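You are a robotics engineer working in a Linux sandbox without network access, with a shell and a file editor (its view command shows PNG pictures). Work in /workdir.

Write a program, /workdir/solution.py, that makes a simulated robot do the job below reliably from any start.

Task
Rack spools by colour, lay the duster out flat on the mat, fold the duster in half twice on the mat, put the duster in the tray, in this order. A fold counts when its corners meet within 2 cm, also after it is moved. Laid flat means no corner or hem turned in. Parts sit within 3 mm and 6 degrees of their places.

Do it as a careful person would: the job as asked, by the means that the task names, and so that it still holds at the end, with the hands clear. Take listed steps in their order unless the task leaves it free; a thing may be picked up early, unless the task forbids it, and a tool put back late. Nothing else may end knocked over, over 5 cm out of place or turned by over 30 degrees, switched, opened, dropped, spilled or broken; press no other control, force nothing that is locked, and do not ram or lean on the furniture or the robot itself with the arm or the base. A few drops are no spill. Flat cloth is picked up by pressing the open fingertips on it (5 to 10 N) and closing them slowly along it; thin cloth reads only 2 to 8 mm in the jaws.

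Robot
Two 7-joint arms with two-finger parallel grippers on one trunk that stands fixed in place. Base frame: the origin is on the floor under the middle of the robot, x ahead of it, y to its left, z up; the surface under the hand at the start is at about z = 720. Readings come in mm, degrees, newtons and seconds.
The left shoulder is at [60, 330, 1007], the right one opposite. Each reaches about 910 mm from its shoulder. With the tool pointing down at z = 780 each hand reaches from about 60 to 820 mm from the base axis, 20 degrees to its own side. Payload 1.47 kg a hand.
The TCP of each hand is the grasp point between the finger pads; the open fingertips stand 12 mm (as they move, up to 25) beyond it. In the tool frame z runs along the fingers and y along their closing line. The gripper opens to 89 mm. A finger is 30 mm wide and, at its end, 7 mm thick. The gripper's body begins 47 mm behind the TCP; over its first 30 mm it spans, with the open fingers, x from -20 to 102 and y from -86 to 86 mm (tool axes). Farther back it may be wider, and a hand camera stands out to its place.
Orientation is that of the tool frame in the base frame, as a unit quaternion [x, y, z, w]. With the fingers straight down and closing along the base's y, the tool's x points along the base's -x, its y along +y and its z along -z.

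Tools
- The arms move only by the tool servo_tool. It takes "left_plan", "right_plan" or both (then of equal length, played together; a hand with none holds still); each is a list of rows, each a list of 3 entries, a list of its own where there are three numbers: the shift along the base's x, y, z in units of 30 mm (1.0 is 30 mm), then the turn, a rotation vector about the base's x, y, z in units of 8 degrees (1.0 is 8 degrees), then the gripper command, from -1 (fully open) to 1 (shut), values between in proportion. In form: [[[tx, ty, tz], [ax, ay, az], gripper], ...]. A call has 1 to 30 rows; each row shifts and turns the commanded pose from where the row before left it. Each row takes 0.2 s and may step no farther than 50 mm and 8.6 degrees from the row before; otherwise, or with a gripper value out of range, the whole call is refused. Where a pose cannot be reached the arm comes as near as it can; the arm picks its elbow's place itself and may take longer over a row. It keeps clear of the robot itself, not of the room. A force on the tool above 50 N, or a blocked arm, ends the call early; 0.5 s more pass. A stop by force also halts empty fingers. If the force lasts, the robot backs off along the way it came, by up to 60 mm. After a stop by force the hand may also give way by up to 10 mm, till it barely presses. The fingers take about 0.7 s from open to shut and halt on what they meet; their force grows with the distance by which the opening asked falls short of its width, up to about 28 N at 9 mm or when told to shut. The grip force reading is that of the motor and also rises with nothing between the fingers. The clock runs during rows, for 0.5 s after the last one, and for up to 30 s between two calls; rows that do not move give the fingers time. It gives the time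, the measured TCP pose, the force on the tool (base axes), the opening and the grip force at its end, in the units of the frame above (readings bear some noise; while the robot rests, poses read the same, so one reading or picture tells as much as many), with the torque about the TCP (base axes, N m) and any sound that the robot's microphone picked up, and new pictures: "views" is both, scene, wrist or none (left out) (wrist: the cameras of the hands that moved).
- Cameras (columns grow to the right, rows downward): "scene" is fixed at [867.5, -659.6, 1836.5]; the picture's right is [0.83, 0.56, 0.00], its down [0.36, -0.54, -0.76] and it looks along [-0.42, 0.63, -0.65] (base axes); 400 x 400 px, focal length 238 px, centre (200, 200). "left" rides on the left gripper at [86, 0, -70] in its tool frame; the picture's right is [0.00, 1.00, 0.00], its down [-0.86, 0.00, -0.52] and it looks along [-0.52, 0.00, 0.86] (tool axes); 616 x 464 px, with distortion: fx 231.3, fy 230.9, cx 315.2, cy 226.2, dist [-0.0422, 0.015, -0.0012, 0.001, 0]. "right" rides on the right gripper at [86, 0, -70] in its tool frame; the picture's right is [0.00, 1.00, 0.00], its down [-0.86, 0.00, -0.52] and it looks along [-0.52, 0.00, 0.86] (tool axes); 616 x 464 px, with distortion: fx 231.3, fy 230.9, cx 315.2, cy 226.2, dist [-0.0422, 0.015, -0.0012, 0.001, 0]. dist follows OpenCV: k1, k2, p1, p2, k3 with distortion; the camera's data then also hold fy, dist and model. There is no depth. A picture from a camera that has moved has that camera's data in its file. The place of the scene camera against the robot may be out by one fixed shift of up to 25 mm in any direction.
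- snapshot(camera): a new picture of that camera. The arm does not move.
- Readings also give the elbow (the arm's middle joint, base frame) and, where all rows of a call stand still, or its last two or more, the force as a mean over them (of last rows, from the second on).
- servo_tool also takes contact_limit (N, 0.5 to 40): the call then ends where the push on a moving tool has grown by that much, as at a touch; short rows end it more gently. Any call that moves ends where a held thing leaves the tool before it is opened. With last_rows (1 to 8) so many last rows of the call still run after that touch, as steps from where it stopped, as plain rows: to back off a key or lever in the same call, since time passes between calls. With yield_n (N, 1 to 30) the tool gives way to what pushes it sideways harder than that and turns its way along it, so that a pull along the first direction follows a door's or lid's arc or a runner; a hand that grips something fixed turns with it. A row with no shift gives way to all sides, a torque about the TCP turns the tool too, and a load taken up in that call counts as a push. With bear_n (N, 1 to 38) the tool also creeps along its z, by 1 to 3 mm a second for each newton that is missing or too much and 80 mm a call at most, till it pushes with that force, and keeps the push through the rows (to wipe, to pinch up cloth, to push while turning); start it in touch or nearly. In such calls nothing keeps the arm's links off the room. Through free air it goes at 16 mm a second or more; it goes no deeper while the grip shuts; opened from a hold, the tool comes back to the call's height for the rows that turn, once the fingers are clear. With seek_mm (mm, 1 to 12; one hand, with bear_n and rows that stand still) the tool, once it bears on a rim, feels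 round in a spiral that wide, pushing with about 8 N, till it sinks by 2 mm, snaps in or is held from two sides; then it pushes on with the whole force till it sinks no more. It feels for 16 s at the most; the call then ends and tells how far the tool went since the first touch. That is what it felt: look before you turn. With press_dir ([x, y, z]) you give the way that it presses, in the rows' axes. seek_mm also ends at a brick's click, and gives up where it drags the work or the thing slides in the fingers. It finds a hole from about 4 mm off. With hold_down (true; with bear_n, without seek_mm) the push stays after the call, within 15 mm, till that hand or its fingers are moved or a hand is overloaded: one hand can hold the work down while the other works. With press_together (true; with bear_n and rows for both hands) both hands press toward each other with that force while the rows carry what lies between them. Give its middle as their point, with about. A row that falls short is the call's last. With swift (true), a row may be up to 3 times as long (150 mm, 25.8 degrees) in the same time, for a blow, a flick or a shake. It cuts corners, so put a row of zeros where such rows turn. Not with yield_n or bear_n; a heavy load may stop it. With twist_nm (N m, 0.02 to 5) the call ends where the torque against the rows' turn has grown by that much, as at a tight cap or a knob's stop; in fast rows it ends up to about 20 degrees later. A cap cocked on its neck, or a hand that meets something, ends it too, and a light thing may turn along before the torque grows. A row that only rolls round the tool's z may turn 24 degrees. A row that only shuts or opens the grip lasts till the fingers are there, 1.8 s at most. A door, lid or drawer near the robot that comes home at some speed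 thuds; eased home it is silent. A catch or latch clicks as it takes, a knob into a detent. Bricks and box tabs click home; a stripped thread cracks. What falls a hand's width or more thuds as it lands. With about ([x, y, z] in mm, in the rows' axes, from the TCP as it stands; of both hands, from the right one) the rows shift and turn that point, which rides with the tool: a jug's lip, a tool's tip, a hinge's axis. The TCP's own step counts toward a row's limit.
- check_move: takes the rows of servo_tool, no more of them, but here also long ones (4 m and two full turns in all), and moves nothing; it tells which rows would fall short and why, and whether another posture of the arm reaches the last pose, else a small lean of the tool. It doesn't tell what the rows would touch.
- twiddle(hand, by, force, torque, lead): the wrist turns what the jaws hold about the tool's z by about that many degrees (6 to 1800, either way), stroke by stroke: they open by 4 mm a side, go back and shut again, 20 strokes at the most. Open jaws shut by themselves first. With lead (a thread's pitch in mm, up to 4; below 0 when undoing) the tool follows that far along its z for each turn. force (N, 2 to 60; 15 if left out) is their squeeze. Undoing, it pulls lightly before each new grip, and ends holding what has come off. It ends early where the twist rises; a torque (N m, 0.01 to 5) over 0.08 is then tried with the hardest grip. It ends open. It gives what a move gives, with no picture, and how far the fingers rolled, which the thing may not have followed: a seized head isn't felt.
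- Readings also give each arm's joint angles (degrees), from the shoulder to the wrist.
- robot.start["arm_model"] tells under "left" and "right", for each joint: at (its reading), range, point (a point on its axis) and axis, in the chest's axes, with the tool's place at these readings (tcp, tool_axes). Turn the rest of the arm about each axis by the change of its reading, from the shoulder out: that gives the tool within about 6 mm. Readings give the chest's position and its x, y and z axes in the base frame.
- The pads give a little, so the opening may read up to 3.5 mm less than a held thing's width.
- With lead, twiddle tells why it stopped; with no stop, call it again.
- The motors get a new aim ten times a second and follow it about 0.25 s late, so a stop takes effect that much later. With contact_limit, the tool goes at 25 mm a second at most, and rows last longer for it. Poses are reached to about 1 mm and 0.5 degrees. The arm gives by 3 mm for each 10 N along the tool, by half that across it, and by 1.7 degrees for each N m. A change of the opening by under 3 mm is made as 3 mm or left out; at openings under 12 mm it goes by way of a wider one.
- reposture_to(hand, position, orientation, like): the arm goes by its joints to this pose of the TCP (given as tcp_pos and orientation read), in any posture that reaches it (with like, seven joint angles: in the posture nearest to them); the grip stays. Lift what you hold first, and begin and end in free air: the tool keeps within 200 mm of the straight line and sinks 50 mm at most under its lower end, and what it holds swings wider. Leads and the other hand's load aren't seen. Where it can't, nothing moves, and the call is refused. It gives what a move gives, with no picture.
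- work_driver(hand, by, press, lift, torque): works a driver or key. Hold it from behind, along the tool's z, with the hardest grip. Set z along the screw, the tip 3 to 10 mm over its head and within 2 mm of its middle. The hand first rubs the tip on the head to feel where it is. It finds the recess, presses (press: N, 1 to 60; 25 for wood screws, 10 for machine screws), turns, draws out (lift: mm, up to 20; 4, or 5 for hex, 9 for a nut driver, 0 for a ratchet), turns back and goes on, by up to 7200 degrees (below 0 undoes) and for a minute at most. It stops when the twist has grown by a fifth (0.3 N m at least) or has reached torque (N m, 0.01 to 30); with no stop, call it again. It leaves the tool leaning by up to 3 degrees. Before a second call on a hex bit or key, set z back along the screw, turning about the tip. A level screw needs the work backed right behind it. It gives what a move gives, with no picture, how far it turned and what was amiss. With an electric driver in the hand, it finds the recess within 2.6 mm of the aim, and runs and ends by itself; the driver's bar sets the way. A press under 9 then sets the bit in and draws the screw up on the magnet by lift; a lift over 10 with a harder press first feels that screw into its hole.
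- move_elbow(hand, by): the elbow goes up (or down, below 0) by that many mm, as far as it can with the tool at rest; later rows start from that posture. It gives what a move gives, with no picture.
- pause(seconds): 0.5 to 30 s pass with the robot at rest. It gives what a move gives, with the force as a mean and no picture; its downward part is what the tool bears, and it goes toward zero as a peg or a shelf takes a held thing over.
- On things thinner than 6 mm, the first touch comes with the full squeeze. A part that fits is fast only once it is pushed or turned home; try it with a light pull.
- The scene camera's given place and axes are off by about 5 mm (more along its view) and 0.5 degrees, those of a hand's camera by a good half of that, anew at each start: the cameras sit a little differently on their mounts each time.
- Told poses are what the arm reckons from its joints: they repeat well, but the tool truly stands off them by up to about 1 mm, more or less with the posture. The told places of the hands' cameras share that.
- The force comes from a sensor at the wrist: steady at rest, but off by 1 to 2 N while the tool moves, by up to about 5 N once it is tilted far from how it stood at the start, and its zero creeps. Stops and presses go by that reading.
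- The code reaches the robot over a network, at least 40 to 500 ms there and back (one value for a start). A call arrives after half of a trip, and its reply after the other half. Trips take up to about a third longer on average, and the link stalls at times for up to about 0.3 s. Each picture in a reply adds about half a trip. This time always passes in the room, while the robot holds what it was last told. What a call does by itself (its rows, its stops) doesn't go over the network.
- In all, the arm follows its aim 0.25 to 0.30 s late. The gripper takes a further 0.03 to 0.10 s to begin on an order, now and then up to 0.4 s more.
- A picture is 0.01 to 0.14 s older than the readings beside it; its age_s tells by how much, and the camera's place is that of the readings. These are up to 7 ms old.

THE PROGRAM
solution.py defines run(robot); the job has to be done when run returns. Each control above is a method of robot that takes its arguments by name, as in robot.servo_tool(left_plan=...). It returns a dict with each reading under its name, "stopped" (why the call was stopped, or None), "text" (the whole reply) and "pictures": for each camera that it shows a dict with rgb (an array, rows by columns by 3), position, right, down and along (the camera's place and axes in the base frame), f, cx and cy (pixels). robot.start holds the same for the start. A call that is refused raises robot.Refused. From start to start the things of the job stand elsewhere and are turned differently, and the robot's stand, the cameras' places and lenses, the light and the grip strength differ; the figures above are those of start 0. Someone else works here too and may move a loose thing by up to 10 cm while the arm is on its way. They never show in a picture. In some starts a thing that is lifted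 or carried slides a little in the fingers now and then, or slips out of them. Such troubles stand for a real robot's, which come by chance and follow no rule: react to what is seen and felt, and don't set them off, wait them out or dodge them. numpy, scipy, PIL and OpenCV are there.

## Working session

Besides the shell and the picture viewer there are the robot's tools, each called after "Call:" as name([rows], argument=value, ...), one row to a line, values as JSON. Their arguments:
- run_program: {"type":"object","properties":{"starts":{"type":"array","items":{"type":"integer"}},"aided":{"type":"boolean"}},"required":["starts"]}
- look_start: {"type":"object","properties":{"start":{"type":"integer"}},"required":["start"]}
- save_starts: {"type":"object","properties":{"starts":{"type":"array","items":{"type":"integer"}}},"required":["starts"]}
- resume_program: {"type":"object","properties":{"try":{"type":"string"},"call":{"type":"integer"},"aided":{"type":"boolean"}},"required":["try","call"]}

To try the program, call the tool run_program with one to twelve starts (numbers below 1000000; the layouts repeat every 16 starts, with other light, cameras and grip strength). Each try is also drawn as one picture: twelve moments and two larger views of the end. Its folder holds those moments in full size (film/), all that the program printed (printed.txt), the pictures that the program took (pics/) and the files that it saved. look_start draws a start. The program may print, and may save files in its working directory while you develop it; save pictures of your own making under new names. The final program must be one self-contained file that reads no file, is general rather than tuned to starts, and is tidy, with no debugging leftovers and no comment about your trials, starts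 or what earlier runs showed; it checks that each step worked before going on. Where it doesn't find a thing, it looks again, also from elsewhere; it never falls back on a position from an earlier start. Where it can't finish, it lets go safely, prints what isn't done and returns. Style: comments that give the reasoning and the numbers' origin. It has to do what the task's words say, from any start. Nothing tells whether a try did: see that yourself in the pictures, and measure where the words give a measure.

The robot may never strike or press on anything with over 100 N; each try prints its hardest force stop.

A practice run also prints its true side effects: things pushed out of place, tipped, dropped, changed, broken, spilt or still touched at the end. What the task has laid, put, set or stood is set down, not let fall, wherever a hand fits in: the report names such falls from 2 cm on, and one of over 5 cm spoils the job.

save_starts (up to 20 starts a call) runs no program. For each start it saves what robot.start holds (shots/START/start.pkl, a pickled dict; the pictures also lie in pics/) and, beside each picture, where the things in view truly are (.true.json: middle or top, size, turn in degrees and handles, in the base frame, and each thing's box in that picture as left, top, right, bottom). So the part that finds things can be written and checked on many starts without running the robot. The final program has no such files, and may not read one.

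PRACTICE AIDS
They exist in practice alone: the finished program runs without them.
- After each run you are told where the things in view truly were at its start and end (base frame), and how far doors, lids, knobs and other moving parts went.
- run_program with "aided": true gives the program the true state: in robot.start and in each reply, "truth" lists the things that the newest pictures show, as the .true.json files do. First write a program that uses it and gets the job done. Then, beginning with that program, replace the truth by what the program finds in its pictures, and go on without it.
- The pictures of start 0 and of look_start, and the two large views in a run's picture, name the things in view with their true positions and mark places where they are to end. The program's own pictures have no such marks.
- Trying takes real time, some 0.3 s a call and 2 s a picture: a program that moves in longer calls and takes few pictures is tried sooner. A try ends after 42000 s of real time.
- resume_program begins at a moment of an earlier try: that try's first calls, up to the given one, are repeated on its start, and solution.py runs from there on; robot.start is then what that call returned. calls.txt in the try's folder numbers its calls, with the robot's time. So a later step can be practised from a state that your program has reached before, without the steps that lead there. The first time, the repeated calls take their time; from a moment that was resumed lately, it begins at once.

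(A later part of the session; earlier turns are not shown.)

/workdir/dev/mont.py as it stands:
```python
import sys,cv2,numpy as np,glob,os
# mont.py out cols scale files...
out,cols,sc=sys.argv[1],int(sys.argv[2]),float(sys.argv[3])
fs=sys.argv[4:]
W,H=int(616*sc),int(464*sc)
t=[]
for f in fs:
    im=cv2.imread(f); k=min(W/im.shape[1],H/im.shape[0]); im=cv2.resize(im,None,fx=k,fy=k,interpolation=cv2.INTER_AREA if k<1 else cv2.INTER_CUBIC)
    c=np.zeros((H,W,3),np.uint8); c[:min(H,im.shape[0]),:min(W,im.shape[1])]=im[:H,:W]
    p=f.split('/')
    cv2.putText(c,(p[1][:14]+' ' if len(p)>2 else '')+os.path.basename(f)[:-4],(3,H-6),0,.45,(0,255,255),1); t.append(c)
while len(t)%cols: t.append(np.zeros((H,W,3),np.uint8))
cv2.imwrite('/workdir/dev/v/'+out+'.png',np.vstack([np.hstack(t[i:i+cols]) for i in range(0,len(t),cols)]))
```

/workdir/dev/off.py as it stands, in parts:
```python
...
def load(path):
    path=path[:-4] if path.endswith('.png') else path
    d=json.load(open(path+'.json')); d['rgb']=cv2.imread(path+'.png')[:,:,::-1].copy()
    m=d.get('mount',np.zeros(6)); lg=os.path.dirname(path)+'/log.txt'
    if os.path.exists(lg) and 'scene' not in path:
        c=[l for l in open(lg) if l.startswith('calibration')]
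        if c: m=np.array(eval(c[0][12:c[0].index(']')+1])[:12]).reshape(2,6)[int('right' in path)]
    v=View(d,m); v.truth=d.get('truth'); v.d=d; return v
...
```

```bash
cd /workdir; cat src/z_dev.py src/r1.py src/r2.py src/r3.py; cat dev/lg.sh dev/seq.sh dev/top.py dev/off.py
```

```text
# ---- development hooks
import json, time
_T0 = time.time()
_state = dict(n=0, truth=None, arms=None)


def log(*a):
    with open("log.txt", "a") as f:
        print(*a, file=f)


def _save(name, p, truth):
    open("p" + name + ".png", "wb").write(cv2.imencode(".png", np.asarray(p["rgb"])[:, :, ::-1])[1].tobytes())
    d = {k: (v.tolist() if hasattr(v, "tolist") else v) for k, v in p.items() if k != "rgb"}
    d["truth"] = truth
    d["mount"] = _state["arms"].mount.get(name.split("_")[1], np.zeros(6)).tolist()
    d["tag"] = _state.get("tag", "")
    json.dump(d, open("p" + name + ".json", "w"))


_call = Arms.call


def _traced(self, name, **kw):
    r = _call(self, name, **kw)
    _state["n"] += 1
    _state["arms"] = self
    if r.get("pictures"):
        _state["truth"] = r.get("truth")
        for c, p in r["pictures"].items():
            _save(f"{_state['n'] + 1:03d}_{c}", p, r.get("truth"))
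    if name not in ("snapshot", "check_move"):
        extra = [l for l in r["text"].split("\n") if not l.startswith(("left_", "right_", "chest", "t:", "left joints", "right joints"))]
        if extra and extra[0] != "taken":
            log("   !", _state["n"] + 1, " ".join(extra)[:200])
    return r


Arms.call = _traced


def truth(name, src=None):
    return [x for x in (src or _state["truth"] or []) if x["name"] == name]


def say(tag, hands=()):
    a = _state["arms"]
    s = f"[{_state['n'] + 1} t={a.last['t']:.0f}] {tag}"
    for h in hands:
        y, l = a.yaw_lean(h)
        s += f" | {h[0]} {np.round(a.pos(h)).astype(int).tolist()} y{y:.0f} l{l[0]:.0f},{l[1]:.0f} F{a.last[h + '_ft_force']} g{a.gap(h)}"
    log(s)


def say_cloth(tag, o=None):
    d = truth("duster")
    s = f"{tag}" + (f" area {o.area / 1000:.1f}" if o is not None else "")
    if d:
        d = d[0]
        s += f" open {d['lies_open']} top {d['top_z']:.0f} " + str([[int(v) for v in c] for c in d["own_corners"]]).replace(" ", "")
    say(s)


def say_spool(tag):
    a = _state["arms"]
    s = tag
    for t in (_state["truth"] or []):
        if t["name"] == "spool" and "centre" in t and norm(V(*t["centre"]) - a.pos(R)) < 45:
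            s += f" true {(V(*t['centre']) - a.pos(R)).round(1)} tilt {t.get('tilt')}"
    say(s + f" g{a.gap(R)}")


def run(robot):
    arms = Arms(robot)
    _state["arms"] = arms
    cloth = Duster(arms, find_mat(arms))
    for attempt in range(2):
        try:
            cloth.open_up()
            q = cloth.smooth()
            if q is None:
                say("NOT FLAT")
                continue
            say("FLAT")
            cloth.fold_twice(q)
            o = cloth.survey("folded")
            q, gaps, dents = o.frame()
            say(f"sides {np.linalg.norm(q - np.roll(q, -1, 0), axis=1).round()} gaps {gaps.round()} dents {dents.round()}")
            look_from(arms, {L: (*(q[2] + V(-40, 40)), 850, 135)})
            break
        except Trouble as e:
            say("TROUBLE " + str(e), HANDS)
            cloth.put_aside()


def start_up(robot):
    arms = Arms(robot)
    _state["arms"] = arms
    arms.call("snapshot", camera="scene")
    mat = V(*truth("mat")[0]["top"])
    return arms, Duster(arms, mat)


def run(robot):
    arms, cloth = start_up(robot)
    try:
        o = cloth.survey()
        q = o.corners()
        if cloth.mat[0] > 620:
            a = (q[0] + q[1]) / 2 + V(0, 26); b = (q[2] + q[3]) / 2 + V(0, -20)
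            cloth.drag({R: (a, a + V(0, 45), -10), L: (b, b + V(0, 45), 10)})
        else:
            a = q[0] + V(14, 14); b = q[2] + V(-16, -16)
            cloth.drag({R: (a, a + V(45, 0), -10), L: (b, b + V(45, 0), 10)})
        cloth.relay(cloth.survey())
        cloth.survey("end")
    except Trouble as e:
        say("TROUBLE " + str(e), HANDS)


def run(robot):
    arms = Arms(robot)
    _state["arms"] = arms
    try:
        m = find_mat(arms)
        arms.travel({L: dict(p=V(m[0] - 100, m[1] + 300, 1000), yaw=270, lean=(0, 0))})
        Spools(arms, m).rack_all()
    except Trouble as e:
        say("TROUBLE " + str(e), HANDS)
#!/bin/bash
r=$1; shift
for s in "$@"; do echo == $s; grep -v "^calib\|changed by as much\|tidy\|\] drag\|\] bear\|\] unpinch\|\] taut\|hanging\|\] drawn\|\] trail\|\] triangle\|survey loose\|\] disc\|\] take\|\] down" runs/${r}_start$s/log.txt | sed -E 's/ t=[0-9]+//; s/\| ([lr]) \[[^]]*\] y[^ ]* l[^ ]* F\[[^]]*\]/\1/g; s/\. +/ /g; s/\.\]/]/g; s/ +/ /g; s/(LOOK smooth.* top [0-9]+) .*/\1/' | cut -c1-170; done
#!/bin/bash
# seq.sh run scale nright nleft starts... : last right-only glances and last left-camera top views per start
r=$1; sc=$2; nr=$3; n=$4; shift 4; F=""
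for s in "$@"; do d=runs/${r}_start$s
g=$(for x in $d/p*_right.png; do [ -e ${x/right/left} ] || echo $x; done | tail -n $nr)
f="$g $(ls $d/p*_left.png 2>/dev/null | tail -n $n)"; c=$(echo $f | wc -w); l=$(echo $f | awk '{print $NF}'); for i in $(seq $c $((n+nr-1))); do f="$f $l"; done; F="$F $f"; done
python3 dev/top.py $((n+nr)) $sc $F
exec(open('/workdir/dev/off.py').read())
# top.py cols scale files : top views around the mat
cols,sc=int(sys.argv[1]),float(sys.argv[2])
T=[]
for f in sys.argv[3:]:
    v=load(f); d=tr(v,'duster'); m=mat_of(os.path.dirname(f))
    pl=Plan(m+V(0,25),(230,245),724,sc); im=pl.draw(v)[0]
    s=os.path.dirname(f).split('start')[-1]+' '+os.path.basename(f)[1:4]
    if d:
        d=d[0]
        for i,c in enumerate(d['own_corners']): mark(im,pl,v.on_plane(v.pixels(c),724)[0],txt=f'{i}')
        s+=f" {d['lies_open']} t{d['top_z']-723:.0f}"
    cv2.putText(im,s,(3,im.shape[0]-6),0,.45,(255,255,255),1)
    T.append(im)
show(T,cols)
import json,pickle,glob,os,sys
for f in ['a_core.py','b_see.py']+sorted(os.path.basename(x) for x in glob.glob('/workdir/src/[cde]_*.py')): exec(open('/workdir/src/'+f).read())
def say(*a,**k): pass
def log(*a): pass
def say_cloth(*a,**k): pass
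def load(path):
    path=path[:-4] if path.endswith('.png') else path
    d=json.load(open(path+'.json')); d['rgb']=cv2.imread(path+'.png')[:,:,::-1].copy()
    m=d.get('mount',np.zeros(6)); lg=os.path.dirname(path)+'/log.txt'
    if os.path.exists(lg) and 'scene' not in path:
        c=[l for l in open(lg) if l.startswith('calibration')]
        if c: m=np.array(eval(c[0][12:c[0].index(']')+1])[:12]).reshape(2,6)[int('right' in path)]
    v=View(d,m); v.truth=d.get('truth'); v.d=d; return v
def tr(v,name): return [t for t in (v.truth or []) if t['name']==name]
MATS=[(600,25),(550,-25),(650,-75),(500,-25),(500,25),(600,75),(550,225),(500,25),(600,25),(600,-25),(600,-125),(550,25),(600,-25),(550,75),(600,-75),(500,-25)]
def mat_of(run): return V(*MATS[int(run.rstrip('/').split('start')[-1].split('/')[0])%16])
def show(tiles,cols,name='a'):
    H=max(t.shape[0] for t in tiles); W=max(t.shape[1] for t in tiles); T=[]
    for t in tiles:
        if t.ndim==2: t=np.dstack([t]*3)
        c=np.zeros((H,W,3),np.uint8); c[:t.shape[0],:t.shape[1]]=t; T.append(c)
    while len(T)%cols: T.append(np.zeros((H,W,3),np.uint8))
    cv2.imwrite(f'/workdir/dev/v/{name}.png',np.vstack([np.hstack(T[i:i+cols]) for i in range(0,len(T),cols)])[:,:,::-1])
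def mark(im,pl,p,col=(255,0,0),txt=None,r=3):
    c=tuple(int(round(x)) for x in pl.cell(p)); cv2.circle(im,c,r,col,1)
    if txt is not None: cv2.putText(im,str(txt),(c[0]+4,c[1]-3),0,.4,col,1)
```

```bash
cd /workdir; cat src/d_spool.py
```

```text
SPOOL_R, SPOOL_H = 23.2, 52.0
DISC_R, DISC_Z, PEG_Z = 27.0, 738.5, 778.0
GRIP_DEPTH = 15.0


def ring(centre, radius, n=48):
    return np.asarray(centre, float) + level(np.multiply.outer(np.atleast_1d(radius), direction(np.arange(n) * 360 / n).T), 0)


def rim_pixels(view, centre, radius, span):
    """Pixels of the sharpest colour step on 48 spokes about a level circle."""
    r = radius + np.arange(-span - 1, span + 1.01, 0.25)
    rgb, clear = view.sample(ring(centre, r))
    step = cv2.blur(np.linalg.norm(rgb[8:].astype(float) - rgb[:-8], axis=2), (1, 5))
    weight = np.maximum(step - 0.6 * step.max(0), 0) * (abs(r[4:-4, None] - r[4:-4][step.argmax(0)]) < 2.5) + 1e-9
    at = r[4:-4] @ weight / weight.sum(0)
    return view.pixels(centre + (ring((0, 0, 0), 1)[0] * at[:, None])[clear.all(0) & (step.max(0) > 8)])


def fit_circle(view, centre, radius, span=5.0):
    """A level circle near the guess: its centre, its radius and the share of its rim that was seen."""
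    q, share = V(*centre[:2], radius), 0.0
    for reach in (span, 2.5):
        px = rim_pixels(view, V(*q[:2], centre[2]), q[2], reach)
        if len(px) < 16:
            return centre, radius, 0.0
        xy = view.on_plane(px, centre[2])[:, :2]
        fit = least_squares(lambda c: np.linalg.norm(xy - c[:2], axis=1) - c[2], q, loss="cauchy", f_scale=0.5)
        q, share = fit.x, np.sum(abs(fit.fun) < 1.0) / 48
    return V(*q[:2], centre[2]), q[2], share


def peaks(score, least, apart):
    top = (score >= cv2.dilate(score, np.ones((apart, apart)))) & (score > least)
    return sorted(np.argwhere(top)[:, ::-1], key=lambda c: -score[c[1], c[0]])


def colour_at(view, pts):
    rgb, clear = view.sample(np.reshape(pts, (1, -1, 3)))
    return np.median(rgb[clear], axis=0) if clear.sum() >= 6 else None


def find_flanges(view, centre, half, z):
    """Spool tops near level z: an even, pale ring round a dark bore. Gives each one's centre and radius as drawn on that level."""
    plan = Plan(centre, half, z, 1.5)
    rgb, clear = plan.draw(view)
    pale = rgb.min(2).astype(np.float32) + 1
    r = np.hypot(*np.mgrid[-12:13, -12:13]) * plan.scale
    face, bore = (((r > a) & (r < b)) / np.sum((r > a) & (r < b)) for a, b in ((9, 18), (-1, 3.5)))
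    mean = cv2.filter2D(pale, -1, face)
    spread = np.sqrt(np.maximum(cv2.filter2D(pale * pale, -1, face) - mean * mean, 0))
    score = (mean - cv2.filter2D(pale, -1, bore) - 2 * spread) / (mean + 20) * clear * (cv2.filter2D(rgb.max(2).astype(np.float32), -1, face) < 1.35 * mean)
    found = []
    for cell in peaks(score, 0.3, 15)[:12]:
        c, radius, share = fit_circle(view, V(*plan.mm(cell), z), SPOOL_R)
        if share > 0.5 and abs(radius - SPOOL_R) < 5 and norm(c[:2] - plan.mm(cell)) < 4:
            found.append((c, radius))
    return found


def find_discs(view, centre, half):
    """The rack's free pegs: round patches with wood about them. Gives each one's centre and colour."""
    plan = Plan(centre, half, DISC_Z, 2.0)
    rgb, clear = plan.draw(view)
    soft = cv2.GaussianBlur(rgb.astype(np.float32), (0, 0), 0.7)
    score = 0
    for u in direction(np.arange(0, 360, 15)).T:
        inner, outer = (np.roll(soft, np.round(u * r / plan.scale).astype(int), (0, 1)) for r in (DISC_R - 4, DISC_R + 3))
        score = score + np.minimum(np.linalg.norm(inner - outer, axis=2) / 35, 1) / 24
    found = []
    for cell in peaks(cv2.GaussianBlur(score * clear, (0, 0), 1.0), 0.6, 15)[:20]:
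        c, radius, share = fit_circle(view, V(*plan.mm(cell), DISC_Z), DISC_R, 4)
        if share > 0.55 and abs(radius - DISC_R) < 1.5:
            wood, colour = colour_at(view, ring(c, DISC_R + 3)), colour_at(view, ring(c, (14, 21)))
            if wood is not None and blueness(wood) < blueness(np.median(rgb[clear], axis=0)) - 0.04:
                found.append((c, colour))
    return found


def thread_colour(view, top, others):
    """The colour of the thread on the side that faces the camera, where no flange hides it; None if too little shows."""
    facing = heading(view.eye[:2] - top[:2])
    pts = np.array([[*(top[:2] + 19 * direction(facing + a)), top[2] - d] for a in range(-40, 41, 10) for d in range(10, 45, 3)])
    seen = np.ones(len(pts), bool)
    for c, depths in [(top, (0,))] + [(c, (0, 15, 30)) for c in others if c is not top]:
        for z in c[2] - V(*depths):
            cross = pts + (view.eye - pts) * ((z - pts[:, 2]) / (view.eye[2] - pts[:, 2]))[:, None]
            seen &= (np.linalg.norm(cross[:, :2] - c[:2], axis=1) > SPOOL_R + 3) | (pts[:, 2] > z)
    return colour_at(view, pts[seen]) if seen.sum() >= 18 else None


def find_lying(view, centre, half, z, step):
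    """Spools on their side with the axis at level z: even thread between two pale rims. Gives score, centre and heading, best first."""
    soft = cv2.GaussianBlur(view.rgb, (0, 0), 0.7).astype(np.float32)
    layers = np.dstack([soft, cv2.dilate(soft.min(2), np.ones((2, 2)))])
    # Rows of three points over the top: the middle of each flange's rim, then the thread, which lies 2.5 mm deeper.
    model = np.array([[a, *(r * direction(up))] for a, r in ((-24.5, 22.5), (24.5, 22.5), (-17, 20), (-6, 20), (6, 20), (17, 20)) for up in (55, 90, 125)])
    plan = Plan(centre, half, z + 20, step)
    rgb, clear = plan.draw(view)
    wide = Plan(centre, 200, z, 10).draw(view)
    odd = clear & (np.linalg.norm(rgb - np.median(wide[0][wide[1]], axis=0), axis=2) > 20)
    if not odd.any():
        return []
    score, axis = np.zeros(odd.shape, np.float32), np.zeros(odd.shape)
    for turn in np.arange(0, 180, 4 * step):
        pts = level(plan.xy[odd][:30000], z)[:, None] + Rot.from_euler("z", turn, degrees=True).apply(model)
        got = cv2.remap(layers, view.pixels(pts).astype(np.float32), None, cv2.INTER_LINEAR)
        rim, thread = got[:, :6, 3].reshape(-1, 2, 3).mean(2).min(1), got[:, 6:, :3]
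        new = np.zeros_like(score)
        new.flat[np.flatnonzero(odd)[:30000]] = (rim - thread.min(2).mean(1) - 2 * thread.std(1).mean(1)) / (rim + 60)
        score, axis = np.maximum(score, new), np.where(new > score, turn, axis)
    found = []
    for c, r in peaks(score, 0.08, int(30 / step)):
        good = (np.linalg.norm(plan.xy - plan.xy[r, c], axis=2) < 14) & (score > 0.8 * score[r, c])
        found.append((score[r, c], V(*plan.xy[good].mean(0), z), heading(direction(2 * axis[good]).sum(1)) / 2))
    return found


def tone(rgb, white):
    """A colour as hue (a unit vector that shrinks to nothing for greys) and lightness, judged against a white of the same picture."""
    r, g, b = (np.asarray(rgb, float) + 12) / (np.asarray(white, float) + 12)
    hue = V(r - (g + b) / 2, 0.87 * (g - b)) / (r + g + b)
    return V(*(hue / max(norm(hue), 0.15)), (r + g + b) / 3)


def merge(items, within):
    """Groups (place, value) pairs that lie together: their mean place and the mean of the values that are known."""
    groups = []
    for place, value in items:
        near = [g for g in groups if norm(g[0][0] - place) < within]
        (near[0] if near else groups.append([]) or groups[-1]).append((place, value))
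    known = [[v for _, v in g if v is not None] for g in groups]
    return [(np.mean([p for p, _ in g], axis=0), np.mean(k, axis=0) if k else None) for g, k in zip(groups, known)]


def even_row(marks):
    """The evenly spaced straight row that most of these points lie on: its places from the near end on, or [] if there is none."""
    marks, best = np.reshape(marks, (-1, 3)), []
    for a, b in combinations(marks, 2):
        if 2 * DISC_R < norm(b - a) < 3 * DISC_R:
            start, step = a, (b - a) * np.sign(b[0] - a[0])
            for within in (14, 5, 4):
                k = np.round((marks - start) @ step / (step @ step))
                on = np.linalg.norm(marks - start - np.outer(k, step), axis=1) < within
                if len(set(k[on])) > 1:
                    step, start = np.polyfit(k[on], marks[on], 1)
            if len(set(k[on])) > max(len(best) - 1, 2) and np.ptp(k[on]) < len(set(k[on])) + 2:
                best = list(start + np.outer(np.arange(k[on].min(), k[on].max() + 1), step))
    return best


class Spools:
    """Puts each spool on the peg of its colour, with the right hand."""

    def __init__(self, arms, mat):
        self.arms, self.mat = arms, V(*mat[:2])
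        self.field = self.mat + V(55, -240), (275, 420)
        self.loose, self.racked, self.pegs, self.views, self.maybe = [], [], [], [], []
        self.home = None

    def survey(self, shift=(0, 0)):
        """Looks from both sides of the field, so that every spool shows its thread at least once."""
        self.views = [look_from(self.arms, {R: (*(self.mat + V(dx, dy) + shift), 1050, yaw)})[0] for dx, dy, yaw in ((-50, -280, -90), (40, -380, -270))]
        discs = [find_discs(view, *self.field) for view in self.views]
        # A top at the rack's height is 18 mm nearer and so looks 1.3 mm wider than one over the table.
        tops = [[view.on_plane(view.pixels(c), (DISC_Z if radius > SPOOL_R + 0.85 else self.floor(c, False)) + SPOOL_H)[0]
                 for c, radius in find_flanges(view, *self.field, TABLE_Z + SPOOL_H)] for view in self.views]
        row = even_row([c for seen in discs for c, _ in seen] + [c - V(0, 0, SPOOL_H) for c in sum(tops, []) if c[2] > DISC_Z + SPOOL_H - 5])
        if len(row) == len(self.pegs):
            self.pegs = [(c, colour) for c, (_, colour) in zip(row, self.pegs)]
        elif len(row) > len(self.pegs) and not self.racked:
            self.pegs = [(c, None) for c in row]
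        elif row:
            step = row[1] - row[0]
            self.pegs = [(row[0] + step * np.round((c - row[0]) @ step / (step @ step)), colour) for c, colour in self.pegs]
        spools, paints = [], []
        for view, seen, here in zip(self.views, discs, tops):
            seen = [(d, colour) for d, colour in seen if self.on_peg(d + V(0, 0, SPOOL_H))]
            # The white disc with its peg looks like a spool's top too.
            here = [c for c in here if self.on_peg(c) or all(norm(view.pixels(c) - view.pixels(d)) > 8 for d, _ in seen)]
            if here:
                white = np.median([colour_at(view, ring(c, (10, 16))) for c in here], axis=0)
                paints += [(c, tone(colour, white)) for c, colour in seen]
                spools += [(c, None if (colour := thread_colour(view, c, here)) is None else tone(colour, white)) for c in here]
        self.pegs = [(c, merge([(c, colour)] + paints, 12)[0][1] if colour is None else colour) for c, colour in self.pegs]
        spools = merge(spools, 12)
        self.racked = [c for c, _ in spools if self.on_peg(c)]
        self.loose = [s for s in spools if not self.on_peg(s[0])]
        say(f"survey loose {len(self.loose)} racked {len(self.racked)} pegs {len(self.pegs)} row {len(row)}")  # dev

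    def floor(self, p, rack=True):
        """The height of what a spool would rest on at this place."""
        if rack and any(norm(c[:2] - p[:2]) < 38 for c, _ in self.pegs):
            return DISC_Z
        return MAT_Z if max(abs(p[:2] - self.mat)) < 180 else TABLE_Z

    def on_peg(self, top):
        return any(norm(top - c - V(0, 0, SPOOL_H)) < 7 for c, _ in self.pegs)

    def free_pegs(self):
        return [p for p in self.pegs if not any(norm((c - p[0])[:2]) < 12 for c in self.racked)]

    def pairs(self):
        """Spools and pegs matched by colour. Thread is about 0.6 as light as the paint of its peg."""
        spools, pegs = ([t for t in things if t[1] is not None] for things in (self.loose, self.free_pegs()))
        cost = np.array([[norm(s[1] / [1, 1, 0.6] - p[1]) for p in pegs] for s in spools]).reshape(len(spools), len(pegs))
        return [(spools[i][0], pegs[j][0]) for i, j in zip(*linear_sum_assignment(cost)) if cost[i, j] < 0.6]

    def room(self, p, yaw, pitch, w=62):
        """How far the open hand stays from the other things when its TCP is at p; below 0 if it touches one or can't get there."""
        lean = direction(yaw) * pitch
        wrist = p + attitude(yaw, lean).apply([0, 0, -150])
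        camera = p + attitude(yaw, lean).apply([115, 0, -60])
        if yaw_room(R, yaw, p) < 15 or stretch_of(R, p, lean) > 632 or max(wrist[0] + 45, camera[0]) > self.mat[0] + 345:
            return -99.0
        fingers = [[x, (w / 2 + out) * s, z] for x in (-15, 0, 15) for s in (1, -1) for out, z in ((0, 22), (8, 22), (15, 0), (26, -25))]
        hand = p + attitude(yaw, lean).apply(fingers + [[x, y, -47] for x in (-20, 40, 102) for y in (-40, 0, 40)])
        things = [(c, SPOOL_R) for c in self.racked + [c for c, _ in self.loose] if norm((c - p)[:2]) > 20]
        things += [(c, 34) for c, _ in self.pegs] + [(V(*c[:2], PEG_Z), 4) for c, _ in self.pegs]
        return min([15.0] + [np.where(hand[:, 2] < c[2] + 3, np.linalg.norm(hand[:, :2] - c[:2], axis=1), 99).min() - r for c, r in things])

    def grasp(self, top, peg):
        """Room, yaw and pitch for taking a standing spool. The pitch stays as the hand turns, so it must suit the peg too."""
        pitches = [a for a in (0, -8, -16, -24, -32) if stretch_of(R, V(*peg[:2], 780), V(-a, 0)) < 630]
        options = [(self.room(top - V(0, 0, GRIP_DEPTH), yaw, pitch), yaw, pitch) for pitch in pitches for yaw in np.arange(-360, 30, 15.0)]
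        return max(options, key=lambda o: o[0] + o[2] / 4 - abs(o[1] + 180) / 60, default=(-99.0, 0, 0))

    def ease(self, top, peg):
        """Spools with room for the fingers and a free way to their peg go first, and among them those near the rack."""
        way = np.linspace(top[:2], peg[:2] - V(0, 72), 12)
        blocking = sum(np.linalg.norm(way - c[:2], axis=1).min() < 66 for c, _ in self.loose if c is not top)
        return min(self.grasp(top, peg)[0], 6) - 3 * blocking - 0.005 * abs(top[1] - peg[1])

    def holding(self):
        return self.arms.asked[R] == 0 and 38 < self.arms.gap(R) < 56

    def seize(self, p, yaw, pitch):
        """Comes straight down from above, feeling for anything in the way, and shuts."""
        arms = self.arms
        self.home = p, yaw, pitch
        arms.move({R: dict(p=V(*p[:2], max(p[2] + 50, 815)))})
        arms.move({R: dict(p=p)}, step=5, contact_limit=4)
        arms.move({R: dict(w=0)}, may_stop=True)
        if not self.holding():
            raise Trouble("the fingers did not close on the spool")
        self.loose = [s for s in self.loose if norm((s[0] - p)[:2]) > 20]

    def carry(self, stops, yaw, lean):
        """Carries a spool 10 mm over the table, so that it stays standing if it slips, and higher only over things in the way."""
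        path = [self.arms.pos(R)[:2]]
        for stop in stops:
            path += list(np.linspace(path[-1], stop[:2], 2 + int(norm(stop[:2] - path[-1]) / 20))[1:])
        # (top, how near the spool or the fingers come to touch it, room to leave). A spool can slide by 39 mm and still be held.
        things = [(c, 50, 41) for c in self.racked + [c for c, _ in self.loose]] + [(c, 66, 10) for c in self.racked + [c for c, _ in self.loose]]
        things += [(c, 62, 10) for c, _ in self.pegs] + [(V(*c[:2], PEG_Z), 40, 41) for c, _ in self.pegs]
        foot = [max([MAT_Z + 8] + [c[2] + room for c, near, room in things if norm(c[:2] - xy) < near]) for xy in path]
        legs = [{R: dict(p=V(*xy, max(foot[max(i - 1, 0):i + 2]) + SPOOL_H - GRIP_DEPTH))} for i, xy in enumerate(path)]
        self.arms.move(legs[0], {R: dict(yaw=yaw, lean=lean)}, *legs[1:], {R: {}}, step=40, turn=16, swift=True)
        if not self.holding():
            raise Trouble("a spool slipped out")

    def take(self, top, peg):
        """Looks once more from just above the spool, since it may have been moved, and takes it. Gives the hand's pitch."""
        for _ in range(3):
            room, yaw, pitch = self.grasp(top, peg)
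            if room < -8:
                raise Trouble("the hand can't get at a spool")
            self.arms.travel({R: dict(p=V(*top[:2], top[2] + 64), yaw=yaw, lean=direction(yaw) * pitch, w=62)}, {R: {}, "rows": 2}, views="wrist")
            seen = [c for c, radius in find_flanges(self.arms.view(R), top, 18, top[2]) if abs(radius - SPOOL_R) < 1.5]
            if not seen:
                break
            top, moved = seen[0], norm(seen[0] - top)
            say(f"take room {room:.0f} moved {moved:.1f} {top.round(1)}", [R])  # dev
            if moved < 8:
                self.seize(top - V(0, 0, GRIP_DEPTH), yaw, pitch)
                return pitch
        raise Trouble("a spool has gone from its place")

    def sight(self, peg):
        """The peg's place from 200 mm above it, unless a spool stands on its disc."""
        if any(norm((c - peg)[:2]) < DISC_R + SPOOL_R for c, _ in self.loose):
            return peg
        view, = look_from(self.arms, {R: (peg[0] - 70, peg[1], 870, -180)})
        disc, _, share = fit_circle(view, peg, DISC_R)
        say(f"disc {(disc - peg).round(1)} share {share:.2f}")  # dev
        if share < 0.5 or norm(disc - peg) > 5:
            raise Trouble("a peg is not where it was")
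        return disc

    def put(self, disc, pitch):
        """Comes to the peg from beside the rack, with the fingers closing across it, and lowers the spool until it stands."""
        arms = self.arms
        self.carry([disc + V(0, 72 * np.sign(arms.pos(R)[1] - disc[1]), 0), disc], -180, V(-pitch, 0))
        seat = disc + V(0, 0, SPOOL_H - GRIP_DEPTH)
        for second in (False, True):
            if second:
                arms.move({R: {}, "rows": 3}, bear_n=8, seek_mm=5, press_dir=[0, 0, -1], may_stop=True)
            arms.move({R: dict(z=seat[2] - 8)}, step=5, contact_limit=6, may_stop=True)
            high = arms.pos(R)[2] - seat[2]
            say(f"down {(arms.pos(R) - seat).round(1)}")  # dev
            # On the peg's top it stops 40 mm high, and is then worth a search for the bore; higher, it has slid and is better taken anew.
            if not self.holding() or not -6 < high < 45:
                break
            if high < 36:
                self.release()
                self.racked.append(disc + V(0, 0, SPOOL_H))
                return
        raise Trouble("a spool does not go on its peg")

    def set_down(self, p, yaw, pitch, tip_to=None):
        """Carries the spool to this pose, and lowers it until it rests."""
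        self.carry([p], yaw, direction(yaw) * pitch)
        if tip_to is not None:
            self.arms.move({R: dict(z=self.arms.pos(R)[2] + 6)}, {R: dict(lean=direction(yaw) * tip_to)}, {R: {}})
        self.arms.move({R: dict(z=p[2] - 8)}, step=5, contact_limit=4, may_stop=True)
        self.release()

    def release(self):
        arms = self.arms
        arms.move({R: dict(w=min(max(arms.gap(R) + 16, 60), 70))}, may_stop=True)
        arms.move({R: dict(z=max(arms.pos(R)[2], 845))}, step=25, may_stop=True)

    def fallen(self):
        """A spool that lies on its side: whatever looks like one in the survey is checked from straight above."""
        standing = [c - V(0, 0, d) for c in self.racked + [c for c, _ in self.loose] for d in (0, 26, 52)]
        maybe = [(score, c) for view in self.views for score, c, _ in find_lying(view, *self.field, TABLE_Z + 22.5, 3.0)
                 if all(norm(view.pixels(c) - view.pixels(s)) > 12 for s in standing)]
        log("maybe", [(round(float(s), 2), c[:2].round().tolist()) for s, c in maybe])  # dev
        self.maybe = [c for c, score in sorted(merge([(c, score) for score, c in maybe], 25), key=lambda m: -m[1])[:5]]
        for c in self.maybe:
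            for _ in range(2):
                yaw = azimuth(R, c) - 180
                view, = look_from(self.arms, {R: (*(c[:2] + 70 * direction(yaw)), 890, yaw)})
                found = find_lying(view, c, 30, self.floor(c) + 22.5, 1.0)
                log("close", c.round(), [(round(float(s), 2), p.round(1).tolist(), round(a)) for s, p, a in found[:2]])  # dev
                if not found or found[0][0] < 0.15:
                    break
                if norm((found[0][1] - c)[:2]) < 12:
                    return found[0][1:]
                c = found[0][1]
        return None

    def stand_up(self, centre, axis):
        """Takes a lying spool and stands it on a free place, or just lays it there if only a grip by its ends finds room.

        With the camera side down the hand may lean 20 degrees before it meets the table, with it up 68; the two make a quarter turn.
        """
        p = centre + V(0, 0, 10)
        options = [(self.room(p, yaw, pitch, w) - cost, yaw, pitch, w, along) for along, pitch, w, cost in ((0, 20, 62, 0), (0, 0, 62, 9), (90, 0, 70, 9))
                   for yaw in wind(R, axis + along + V(0, 180), p)]
        _, yaw, pitch, w, along = max(options)
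        say(f"stand {[round(o[0]) for o in options]}")  # dev
        if self.room(p, yaw, pitch, w) < -8:
            raise Trouble("the hand can't get at a fallen spool")
        self.arms.travel({R: dict(p=V(*p[:2], 850), yaw=yaw, lean=direction(yaw) * pitch, w=w)})
        self.seize(p, yaw, pitch)
        # Places on the spool's own side of the rack; the one with the most room for the spool and the wrist behind it is taken.
        side = np.sign(p[1] - self.pegs[0][0][1])
        spots = [V(x, self.pegs[0][0][1] + side * dy, TABLE_Z + 28) for x in (500, 600) for dy in (150, 250)]
        others = [c for c in self.maybe + [c for c, _ in self.loose] if norm((c - p)[:2]) > 30]
        spot = max(spots, key=lambda s: min([120] + [norm(c[:2] - s[:2] + V(back, 0)) for c in others for back in (0, 80, 160)]))
        self.set_down(spot, along - 180, pitch, -68 if pitch else None)

    def rack_all(self):
        """True once a survey shows a spool on every peg. Each round of trouble starts from a new survey, from a new place."""
        fruitless = 0
        for attempt in range(16):
            try:
                self.survey(direction(137 * attempt) * 45 * (attempt > 1))
                pairs = self.pairs()
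                if self.pegs and not self.free_pegs() and not self.loose:
                    return True
                if not pairs and (lying := self.fallen()):
                    self.stand_up(*lying)
                elif not pairs and (fruitless := fruitless + 1) > 3:
                    break
                while pairs:
                    top, peg = pairs.pop(max(range(len(pairs)), key=lambda i: self.ease(*pairs[i])))
                    disc = self.sight(peg)
                    self.put(disc, self.take(top, disc))
            except Trouble as trouble:
                say("trouble " + str(trouble), [R])  # dev
                self.clear_hand()
        return False

    def clear_hand(self):
        """After trouble: a spool that is still held goes back to where it came from."""
        try:
            if self.holding():
                self.set_down(*self.home)
        except Trouble:
            pass
        self.release()
```

```bash
cd /workdir; dev/lg.sh 056 0 2 6 10; ls runs/056_start2 | head -80 | tr '\n' ' '
```

```text
== 0
[8] corner [441 278] out 159 area 19.1 open 0.26 top 771 [[547,467,721],[516,372,720],[438,277,721],[550,338,721]]
[12] pinch w40 l g2.4
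[15] tip [485 99] angle 91 length 214
[21] pinch w40 l g3.5
[24] tip [504 2] angle 84 length 307
[28] pinch w56 r g2.8
[39] advance 21
[43] pinch w48 r g2.1
[53] LOOK smooth 0 area 65.3 open 0.8 top 752
[53] sides [253 247 288 263] gaps [27 31 4 10] dents [ 9 42 43 14] off [-54 54] fault 42.5
[53] pair (0, 3)
[58] LOOK smooth 1 area 71.2 open 0.89 top 740
[58] sides [290 234 282 275] gaps [11 11 1 6] dents [10 6 12 9] off [ 0 37] fault 19.3
[58] roll side 2 at [617 114]
[63] LOOK smooth 2 area 72.8 open 0.91 top 743
[63] sides [283 260 274 284] gaps [ 9 36 2 7] dents [34 14 25 6] off [ 5 63] fault 34.4
[63] pair (1, 2)
[68] LOOK smooth 3 area 69.6 open 0.88 top 740
[68] sides [270 273 282 243] gaps [4 2 6 1] dents [ 4 1 24 5] off [-11 23] fault 23.6
[68] roll side 2 at [633 123]
[73] LOOK smooth 4 area 74.2 open 0.92 top 739
[73] sides [287 283 273 260] gaps [ 3 23 1 3] dents [19 9 19 3] off [-12 46] fault 20.9
[73] pair (1, 3)
[78] LOOK smooth 5 area 78.2 open 0.98 top 730
[78] sides [292 269 290 268] gaps [1 1 3 4] dents [2 2 4 3] off [-2 10] fault 4.1
[78] FLAT
[82] pinch w48 l g2.4 r g2.1
[86] fold 1 area 38.0 open 0.49 top 749 [[604,164,727],[601,168,727],[600,-105,725],[608,-105,724]]
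[91] LOOK folded area 20.6 open 0.27 top 736 [[602,165,724],[601,169,724],[610,162,730],[608,159,728]]
[91] sides [148 133 152 141] gaps [5 3 4 8] dents [3 1 2 1]
== 2
[7] corner [545 394] out 35 area 21.6 open 0.28 top 790 [[547,394,721],[494,308,721],[549,285,727],[549,359,721]]
[11] pinch w40 l g2.9
[14] tip [640 -42] angle 73 length 258
[20] pinch w40 l g2.9
[23] tip [ 562 -103] angle 93 length 313
[27] pinch w56 r g2.6
[38] advance 6
[43] advance 13
[48] advance 17
[52] pinch w48 r g1.9
[62] LOOK smooth 0 area 37.6 open 0.49 top 757
[62] sides [ 82 369 256 222] gaps [11 16 55 7] dents [24 69 55 11] off [-111 10] fault 95.4
[62] NOT FLAT
[65] corner [835 127] out 56 area 38.8 open 0.49 top 757 [[768,-235,725],[678,14,724],[830,113,751],[752,-109,725]]
 ! 66 left hand out of reach, approached as far as the arm can: row 8 (row 8: the arm is stretched; short by 5.0 mm and 3.0 degrees)
[66] TROUBLE out of reach l g54.1 r g89.0
 ! 67 left hand out of reach, approached as far as the arm can: row 6 (row 6: the arm is stretched; short by 9.0 mm and 0.0 degrees)
== 6
[7] corner [446 634] out 47 area 19.8 open 0.27 top 783 [[448,635,721],[405,545,721],[372,500,722],[468,520,721]]
[11] pinch w40 l g2.4
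[14] tip [482 216] angle 104 length 292
[18] pinch w56 r g3.2
[29] advance 14
[34] advance 33
[38] pinch w48 r g2.4
[48] LOOK smooth 0 area 46.9 open 0.63 top 754
[48] sides [213 184 252 251] gaps [18 11 3 20] dents [13 9 42 24] off [-88 35] fault 44.7
[48] NOT FLAT
[51] corner [569 80] out -120 area 48.5 open 0.63 top 754 [[731,355,742],[503,273,724],[577,56,749],[707,142,724]]
[55] pinch w40 l g7.6
[58] tip [461 222] angle 92 length 287
[62] pinch w56 r g2.4
[73] advance 20
[77] pinch w48 r g3.2
[87] LOOK smooth 0 area 23.1 open 0.34 top 757
[87] sides [206 212 16 276] gaps [ 2 41 3 9] dents [49 53 60 33] off [-153 30] fault 128.5
[87] NOT FLAT
== 10
[7] corner [489 282] out 53 area 20.0 open 0.27 top 773 [[490,282,721],[451,180,721],[462,145,766],[538,214,721]]
[11] pinch w40 l g2.4
[14] tip [ 534 -210] angle 91 length 369
[18] pinch w56 r g2.4
[29] advance 25
[33] pinch w48 r g3.2
[43] LOOK smooth 0 area 64.2 open 0.8 top 747
[43] sides [287 235 251 268] gaps [19 33 5 10] dents [22 15 9 10] off [-43 34] fault 31.1
[43] pair (0, 3)
[48] LOOK smooth 1 area 75.1 open 0.94 top 745
[48] sides [296 250 278 273] gaps [ 6 13 6 3] dents [4 2 2 4] off [-8 22] fault 11.7
[48] pair (1, 3)
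[53] LOOK smooth 2 area 78.0 open 0.97 top 741
[53] sides [295 258 288 279] gaps [ 3 11 4 3] dents [4 2 2 2] off [-6 18] fault 8.6
[53] pair (1, 2)
[58] LOOK smooth 3 area 78.6 open 0.98 top 738
[58] sides [291 274 285 271] gaps [2 9 4 2] dents [4 1 5 3] off [-6 13] fault 7.2
[58] pair (1, 3)
[63] LOOK smooth 4 area 80.2 open 0.99 top 740
[63] sides [292 271 290 276] gaps [1 8 5 1] dents [2 2 2 1] off [-4 9] fault 5.7
[63] FLAT
[67] pinch w48 l g2.4 r g0.0
[71] pinch w53 r g2.4
[75] fold 1 area 35.5 open 0.49 top 757 [[578,31,738],[577,1,726],[556,-275,727],[614,-236,724]]
[80] LOOK folded area 20.5 open 0.27 top 758 [[577,36,729],[577,1,724],[586,31,727],[592,-67,725]]
[80] sides [188 178 144 119] gaps [ 1 50 2 16] dents [26 10 15 2]
calls.txt film film.png log.txt p002_left.json p002_left.png p002_right.json p002_right.png p003_left.json p003_left.png p003_right.json p003_right.png p004_left.json p004_left.png p004_right.json p004_right.png p006_left.json p006_left.png p007_left.json p007_left.png p014_right.json p014_right.png p023_right.json p023_right.png p033_right.json p033_right.png p038_right.json p038_right.png p043_right.json p043_right.png p048_right.json p048_right.png p056_scene.json p056_scene.png p062_left.json p062_left.png p062_right.json p062_right.png p064_left.json p064_left.png p065_left.json p065_left.png pics printed.txt solution.py 
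```

```bash
cd /workdir; F=""; for s in 1 2 6 15; do d=runs/056_start$s; g=$(for x in $d/p*_right.png; do [ -e ${x/right/left} ] || echo $x; done | head -n 5); echo $s $g | sed 's/runs[^p]*//g'; done; python3 dev/top.py 5 1.6 runs/056_start2/p0{23,33,38,48}_right.png runs/056_start2/p062_left.png runs/056_start6/p0{14,24,29,34}_right.png runs/056_start6/p048_left.png runs/056_start6/p0{58,68,73,73}_right.png runs/056_start6/p087_left.png runs/056_start10/p0{14,24,29,29}_right.png runs/056_start10/p043_left.png
```

```text
1 p015_right.png p025_right.png p030_right.png
2 p014_right.png p023_right.png p033_right.png p038_right.png p043_right.png
6 p014_right.png p024_right.png p029_right.png p034_right.png p058_right.png
15 p015_right.png p025_right.png p030_right.png
```

View /workdir/dev/v/a.png

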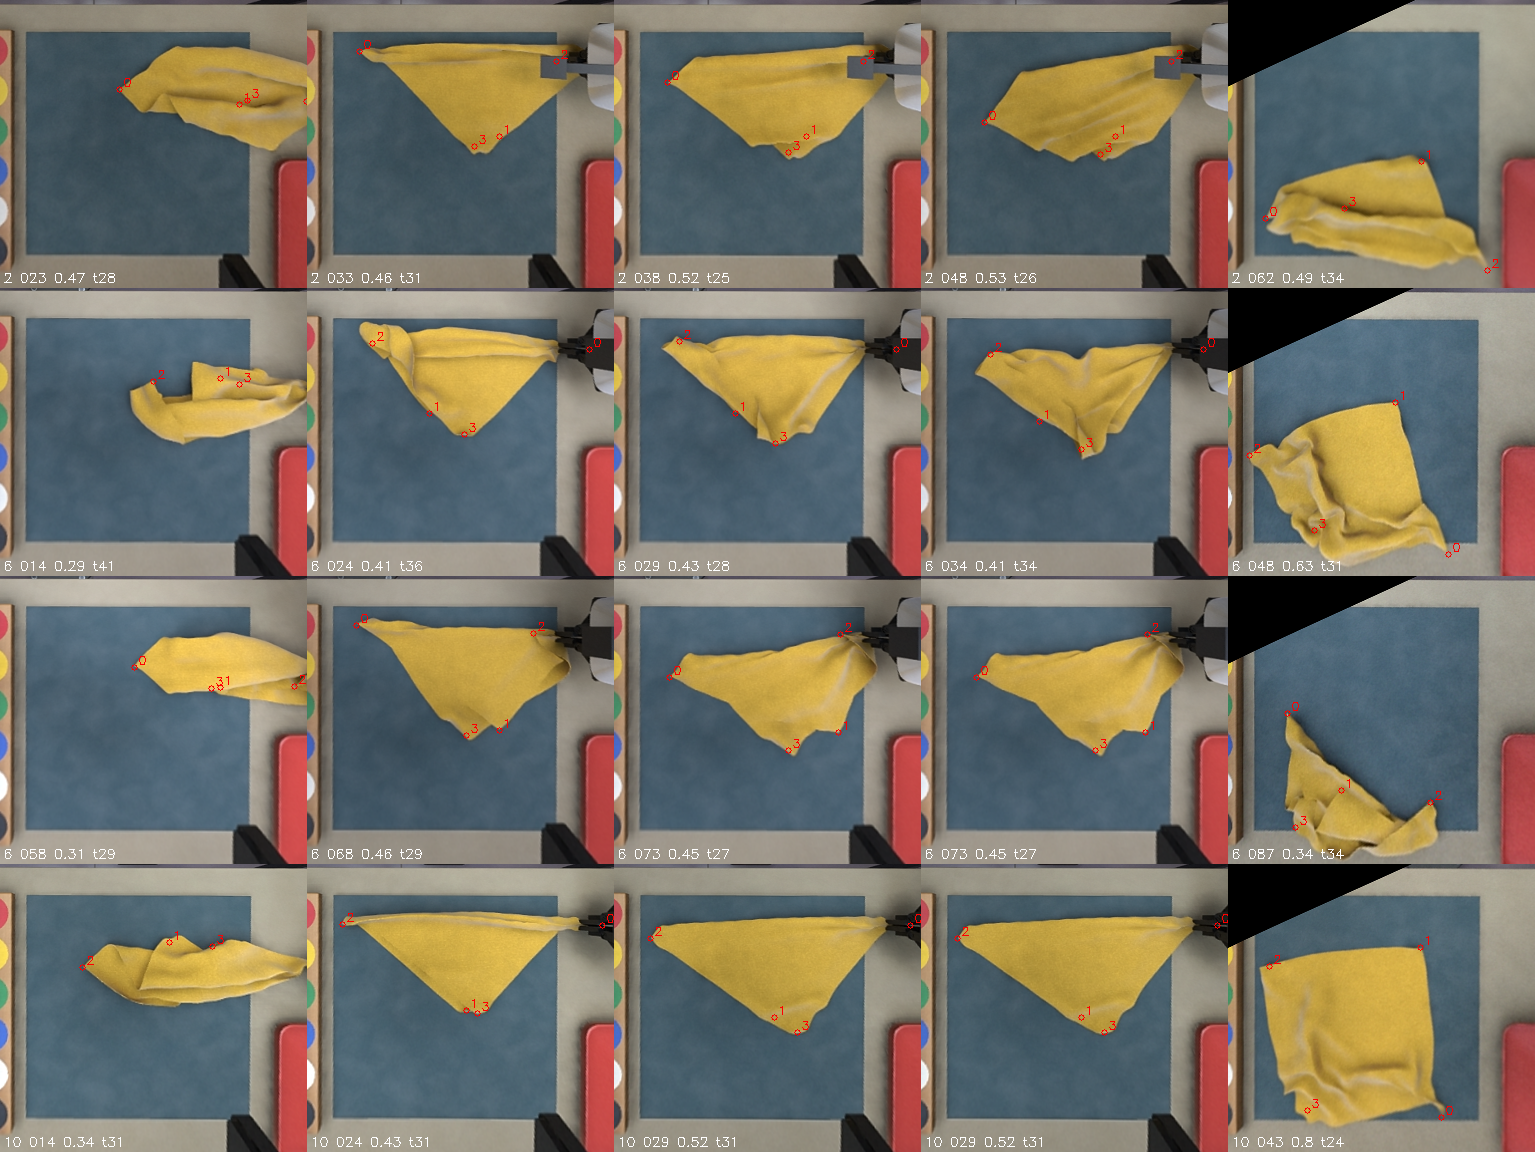

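```bash
cd /workdir; ls shots; python3 - <<'E'
import json,glob
for s in sorted(glob.glob('shots/*'),key=lambda x:int(x.split('/')[-1]))[:16]:
    f=glob.glob(s+'/**/*scene*.true.json',recursive=True)[0]
    d=json.load(open(f)); d=d if isinstance(d,list) else d.get('things',d)
    print(s,[ {k:v for k,v in t.items() if k!='box'} for t in d if t['name']=='tray'])
E
python3 dev/mont.py a 3 0.8 runs/056_start0/p091_left.png runs/056_start0/p092_left.png runs/056_start15/p074_left.png; tail -n 3 runs/056_start0/calls.txt runs/056_start1/calls.txt runs/056_start15/calls.txt | cut -c1-150
```

```text
0
1
10
11
12
13
14
15
2
3
4
5
6
7
8
9
shots/0 []
shots/1 [{'name': 'tray', 'centre': [680.0, 300.0, 731.0], 'size': [225.0, 225.0, 22.0], 'yaw': -90.0, 'tilt': 0, 'foot_top_z': [720.0, 742.0]}]
shots/2 []
shots/3 [{'name': 'tray', 'centre': [630.0, 300.0, 731.0], 'size': [225.0, 225.0, 22.0], 'yaw': -90.0, 'tilt': 0, 'foot_top_z': [720.0, 742.0]}]
shots/4 [{'name': 'tray', 'centre': [630.0, 350.0, 731.0], 'size': [225.0, 225.0, 22.0], 'yaw': -90.0, 'tilt': 0, 'foot_top_z': [720.0, 742.0]}]
shots/5 []
shots/6 [{'name': 'tray', 'centre': [680.0, 550.0, 731.0], 'size': [225.0, 225.0, 22.0], 'yaw': -90.0, 'tilt': 0, 'foot_top_z': [720.0, 742.0]}]
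shots/7 [{'name': 'tray', 'centre': [630.0, 350.0, 731.0], 'size': [225.0, 225.0, 22.0], 'yaw': -90.0, 'tilt': 0, 'foot_top_z': [720.0, 742.0]}]
shots/8 [{'name': 'tray', 'centre': [730.0, 350.0, 731.0], 'size': [225.0, 225.0, 22.0], 'yaw': -90.0, 'tilt': 0, 'foot_top_z': [720.0, 742.0]}]
shots/9 [{'name': 'tray', 'centre': [730.0, 300.0, 731.0], 'size': [225.0, 225.0, 22.0], 'yaw': -90.0, 'tilt': 0, 'foot_top_z': [720.0, 742.0]}]
shots/10 [{'name': 'tray', 'centre': [730.0, 200.0, 731.0], 'size': [225.0, 225.0, 22.0], 'yaw': -90.0, 'tilt': 0, 'foot_top_z': [720.0, 742.0]}]
shots/11 [{'name': 'tray', 'centre': [680.0, 350.0, 731.0], 'size': [225.0, 225.0, 22.0], 'yaw': -90.0, 'tilt': 0, 'foot_top_z': [720.0, 742.0]}]
shots/12 [{'name': 'tray', 'centre': [730.0, 300.0, 731.0], 'size': [225.0, 225.0, 22.0], 'yaw': -90.0, 'tilt': 0, 'foot_top_z': [720.0, 742.0]}]
shots/13 [{'name': 'tray', 'centre': [680.0, 400.0, 731.0], 'size': [225.0, 225.0, 22.0], 'yaw': -90.0, 'tilt': 0, 'foot_top_z': [720.0, 742.0]}]
shots/14 []
shots/15 []
==> runs/056_start0/calls.txt <==
90 261.6 s servo_tool
91 264.1 s servo_tool
92 267.4 s servo_tool

==> runs/056_start1/calls.txt <==
77 209.2 s servo_tool
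78 211.7 s servo_tool
79 215.5 s servo_tool

==> runs/056_start15/calls.txt <==
72 211.2 s servo_tool
73 213.9 s servo_tool
74 218.1 s servo_tool
```

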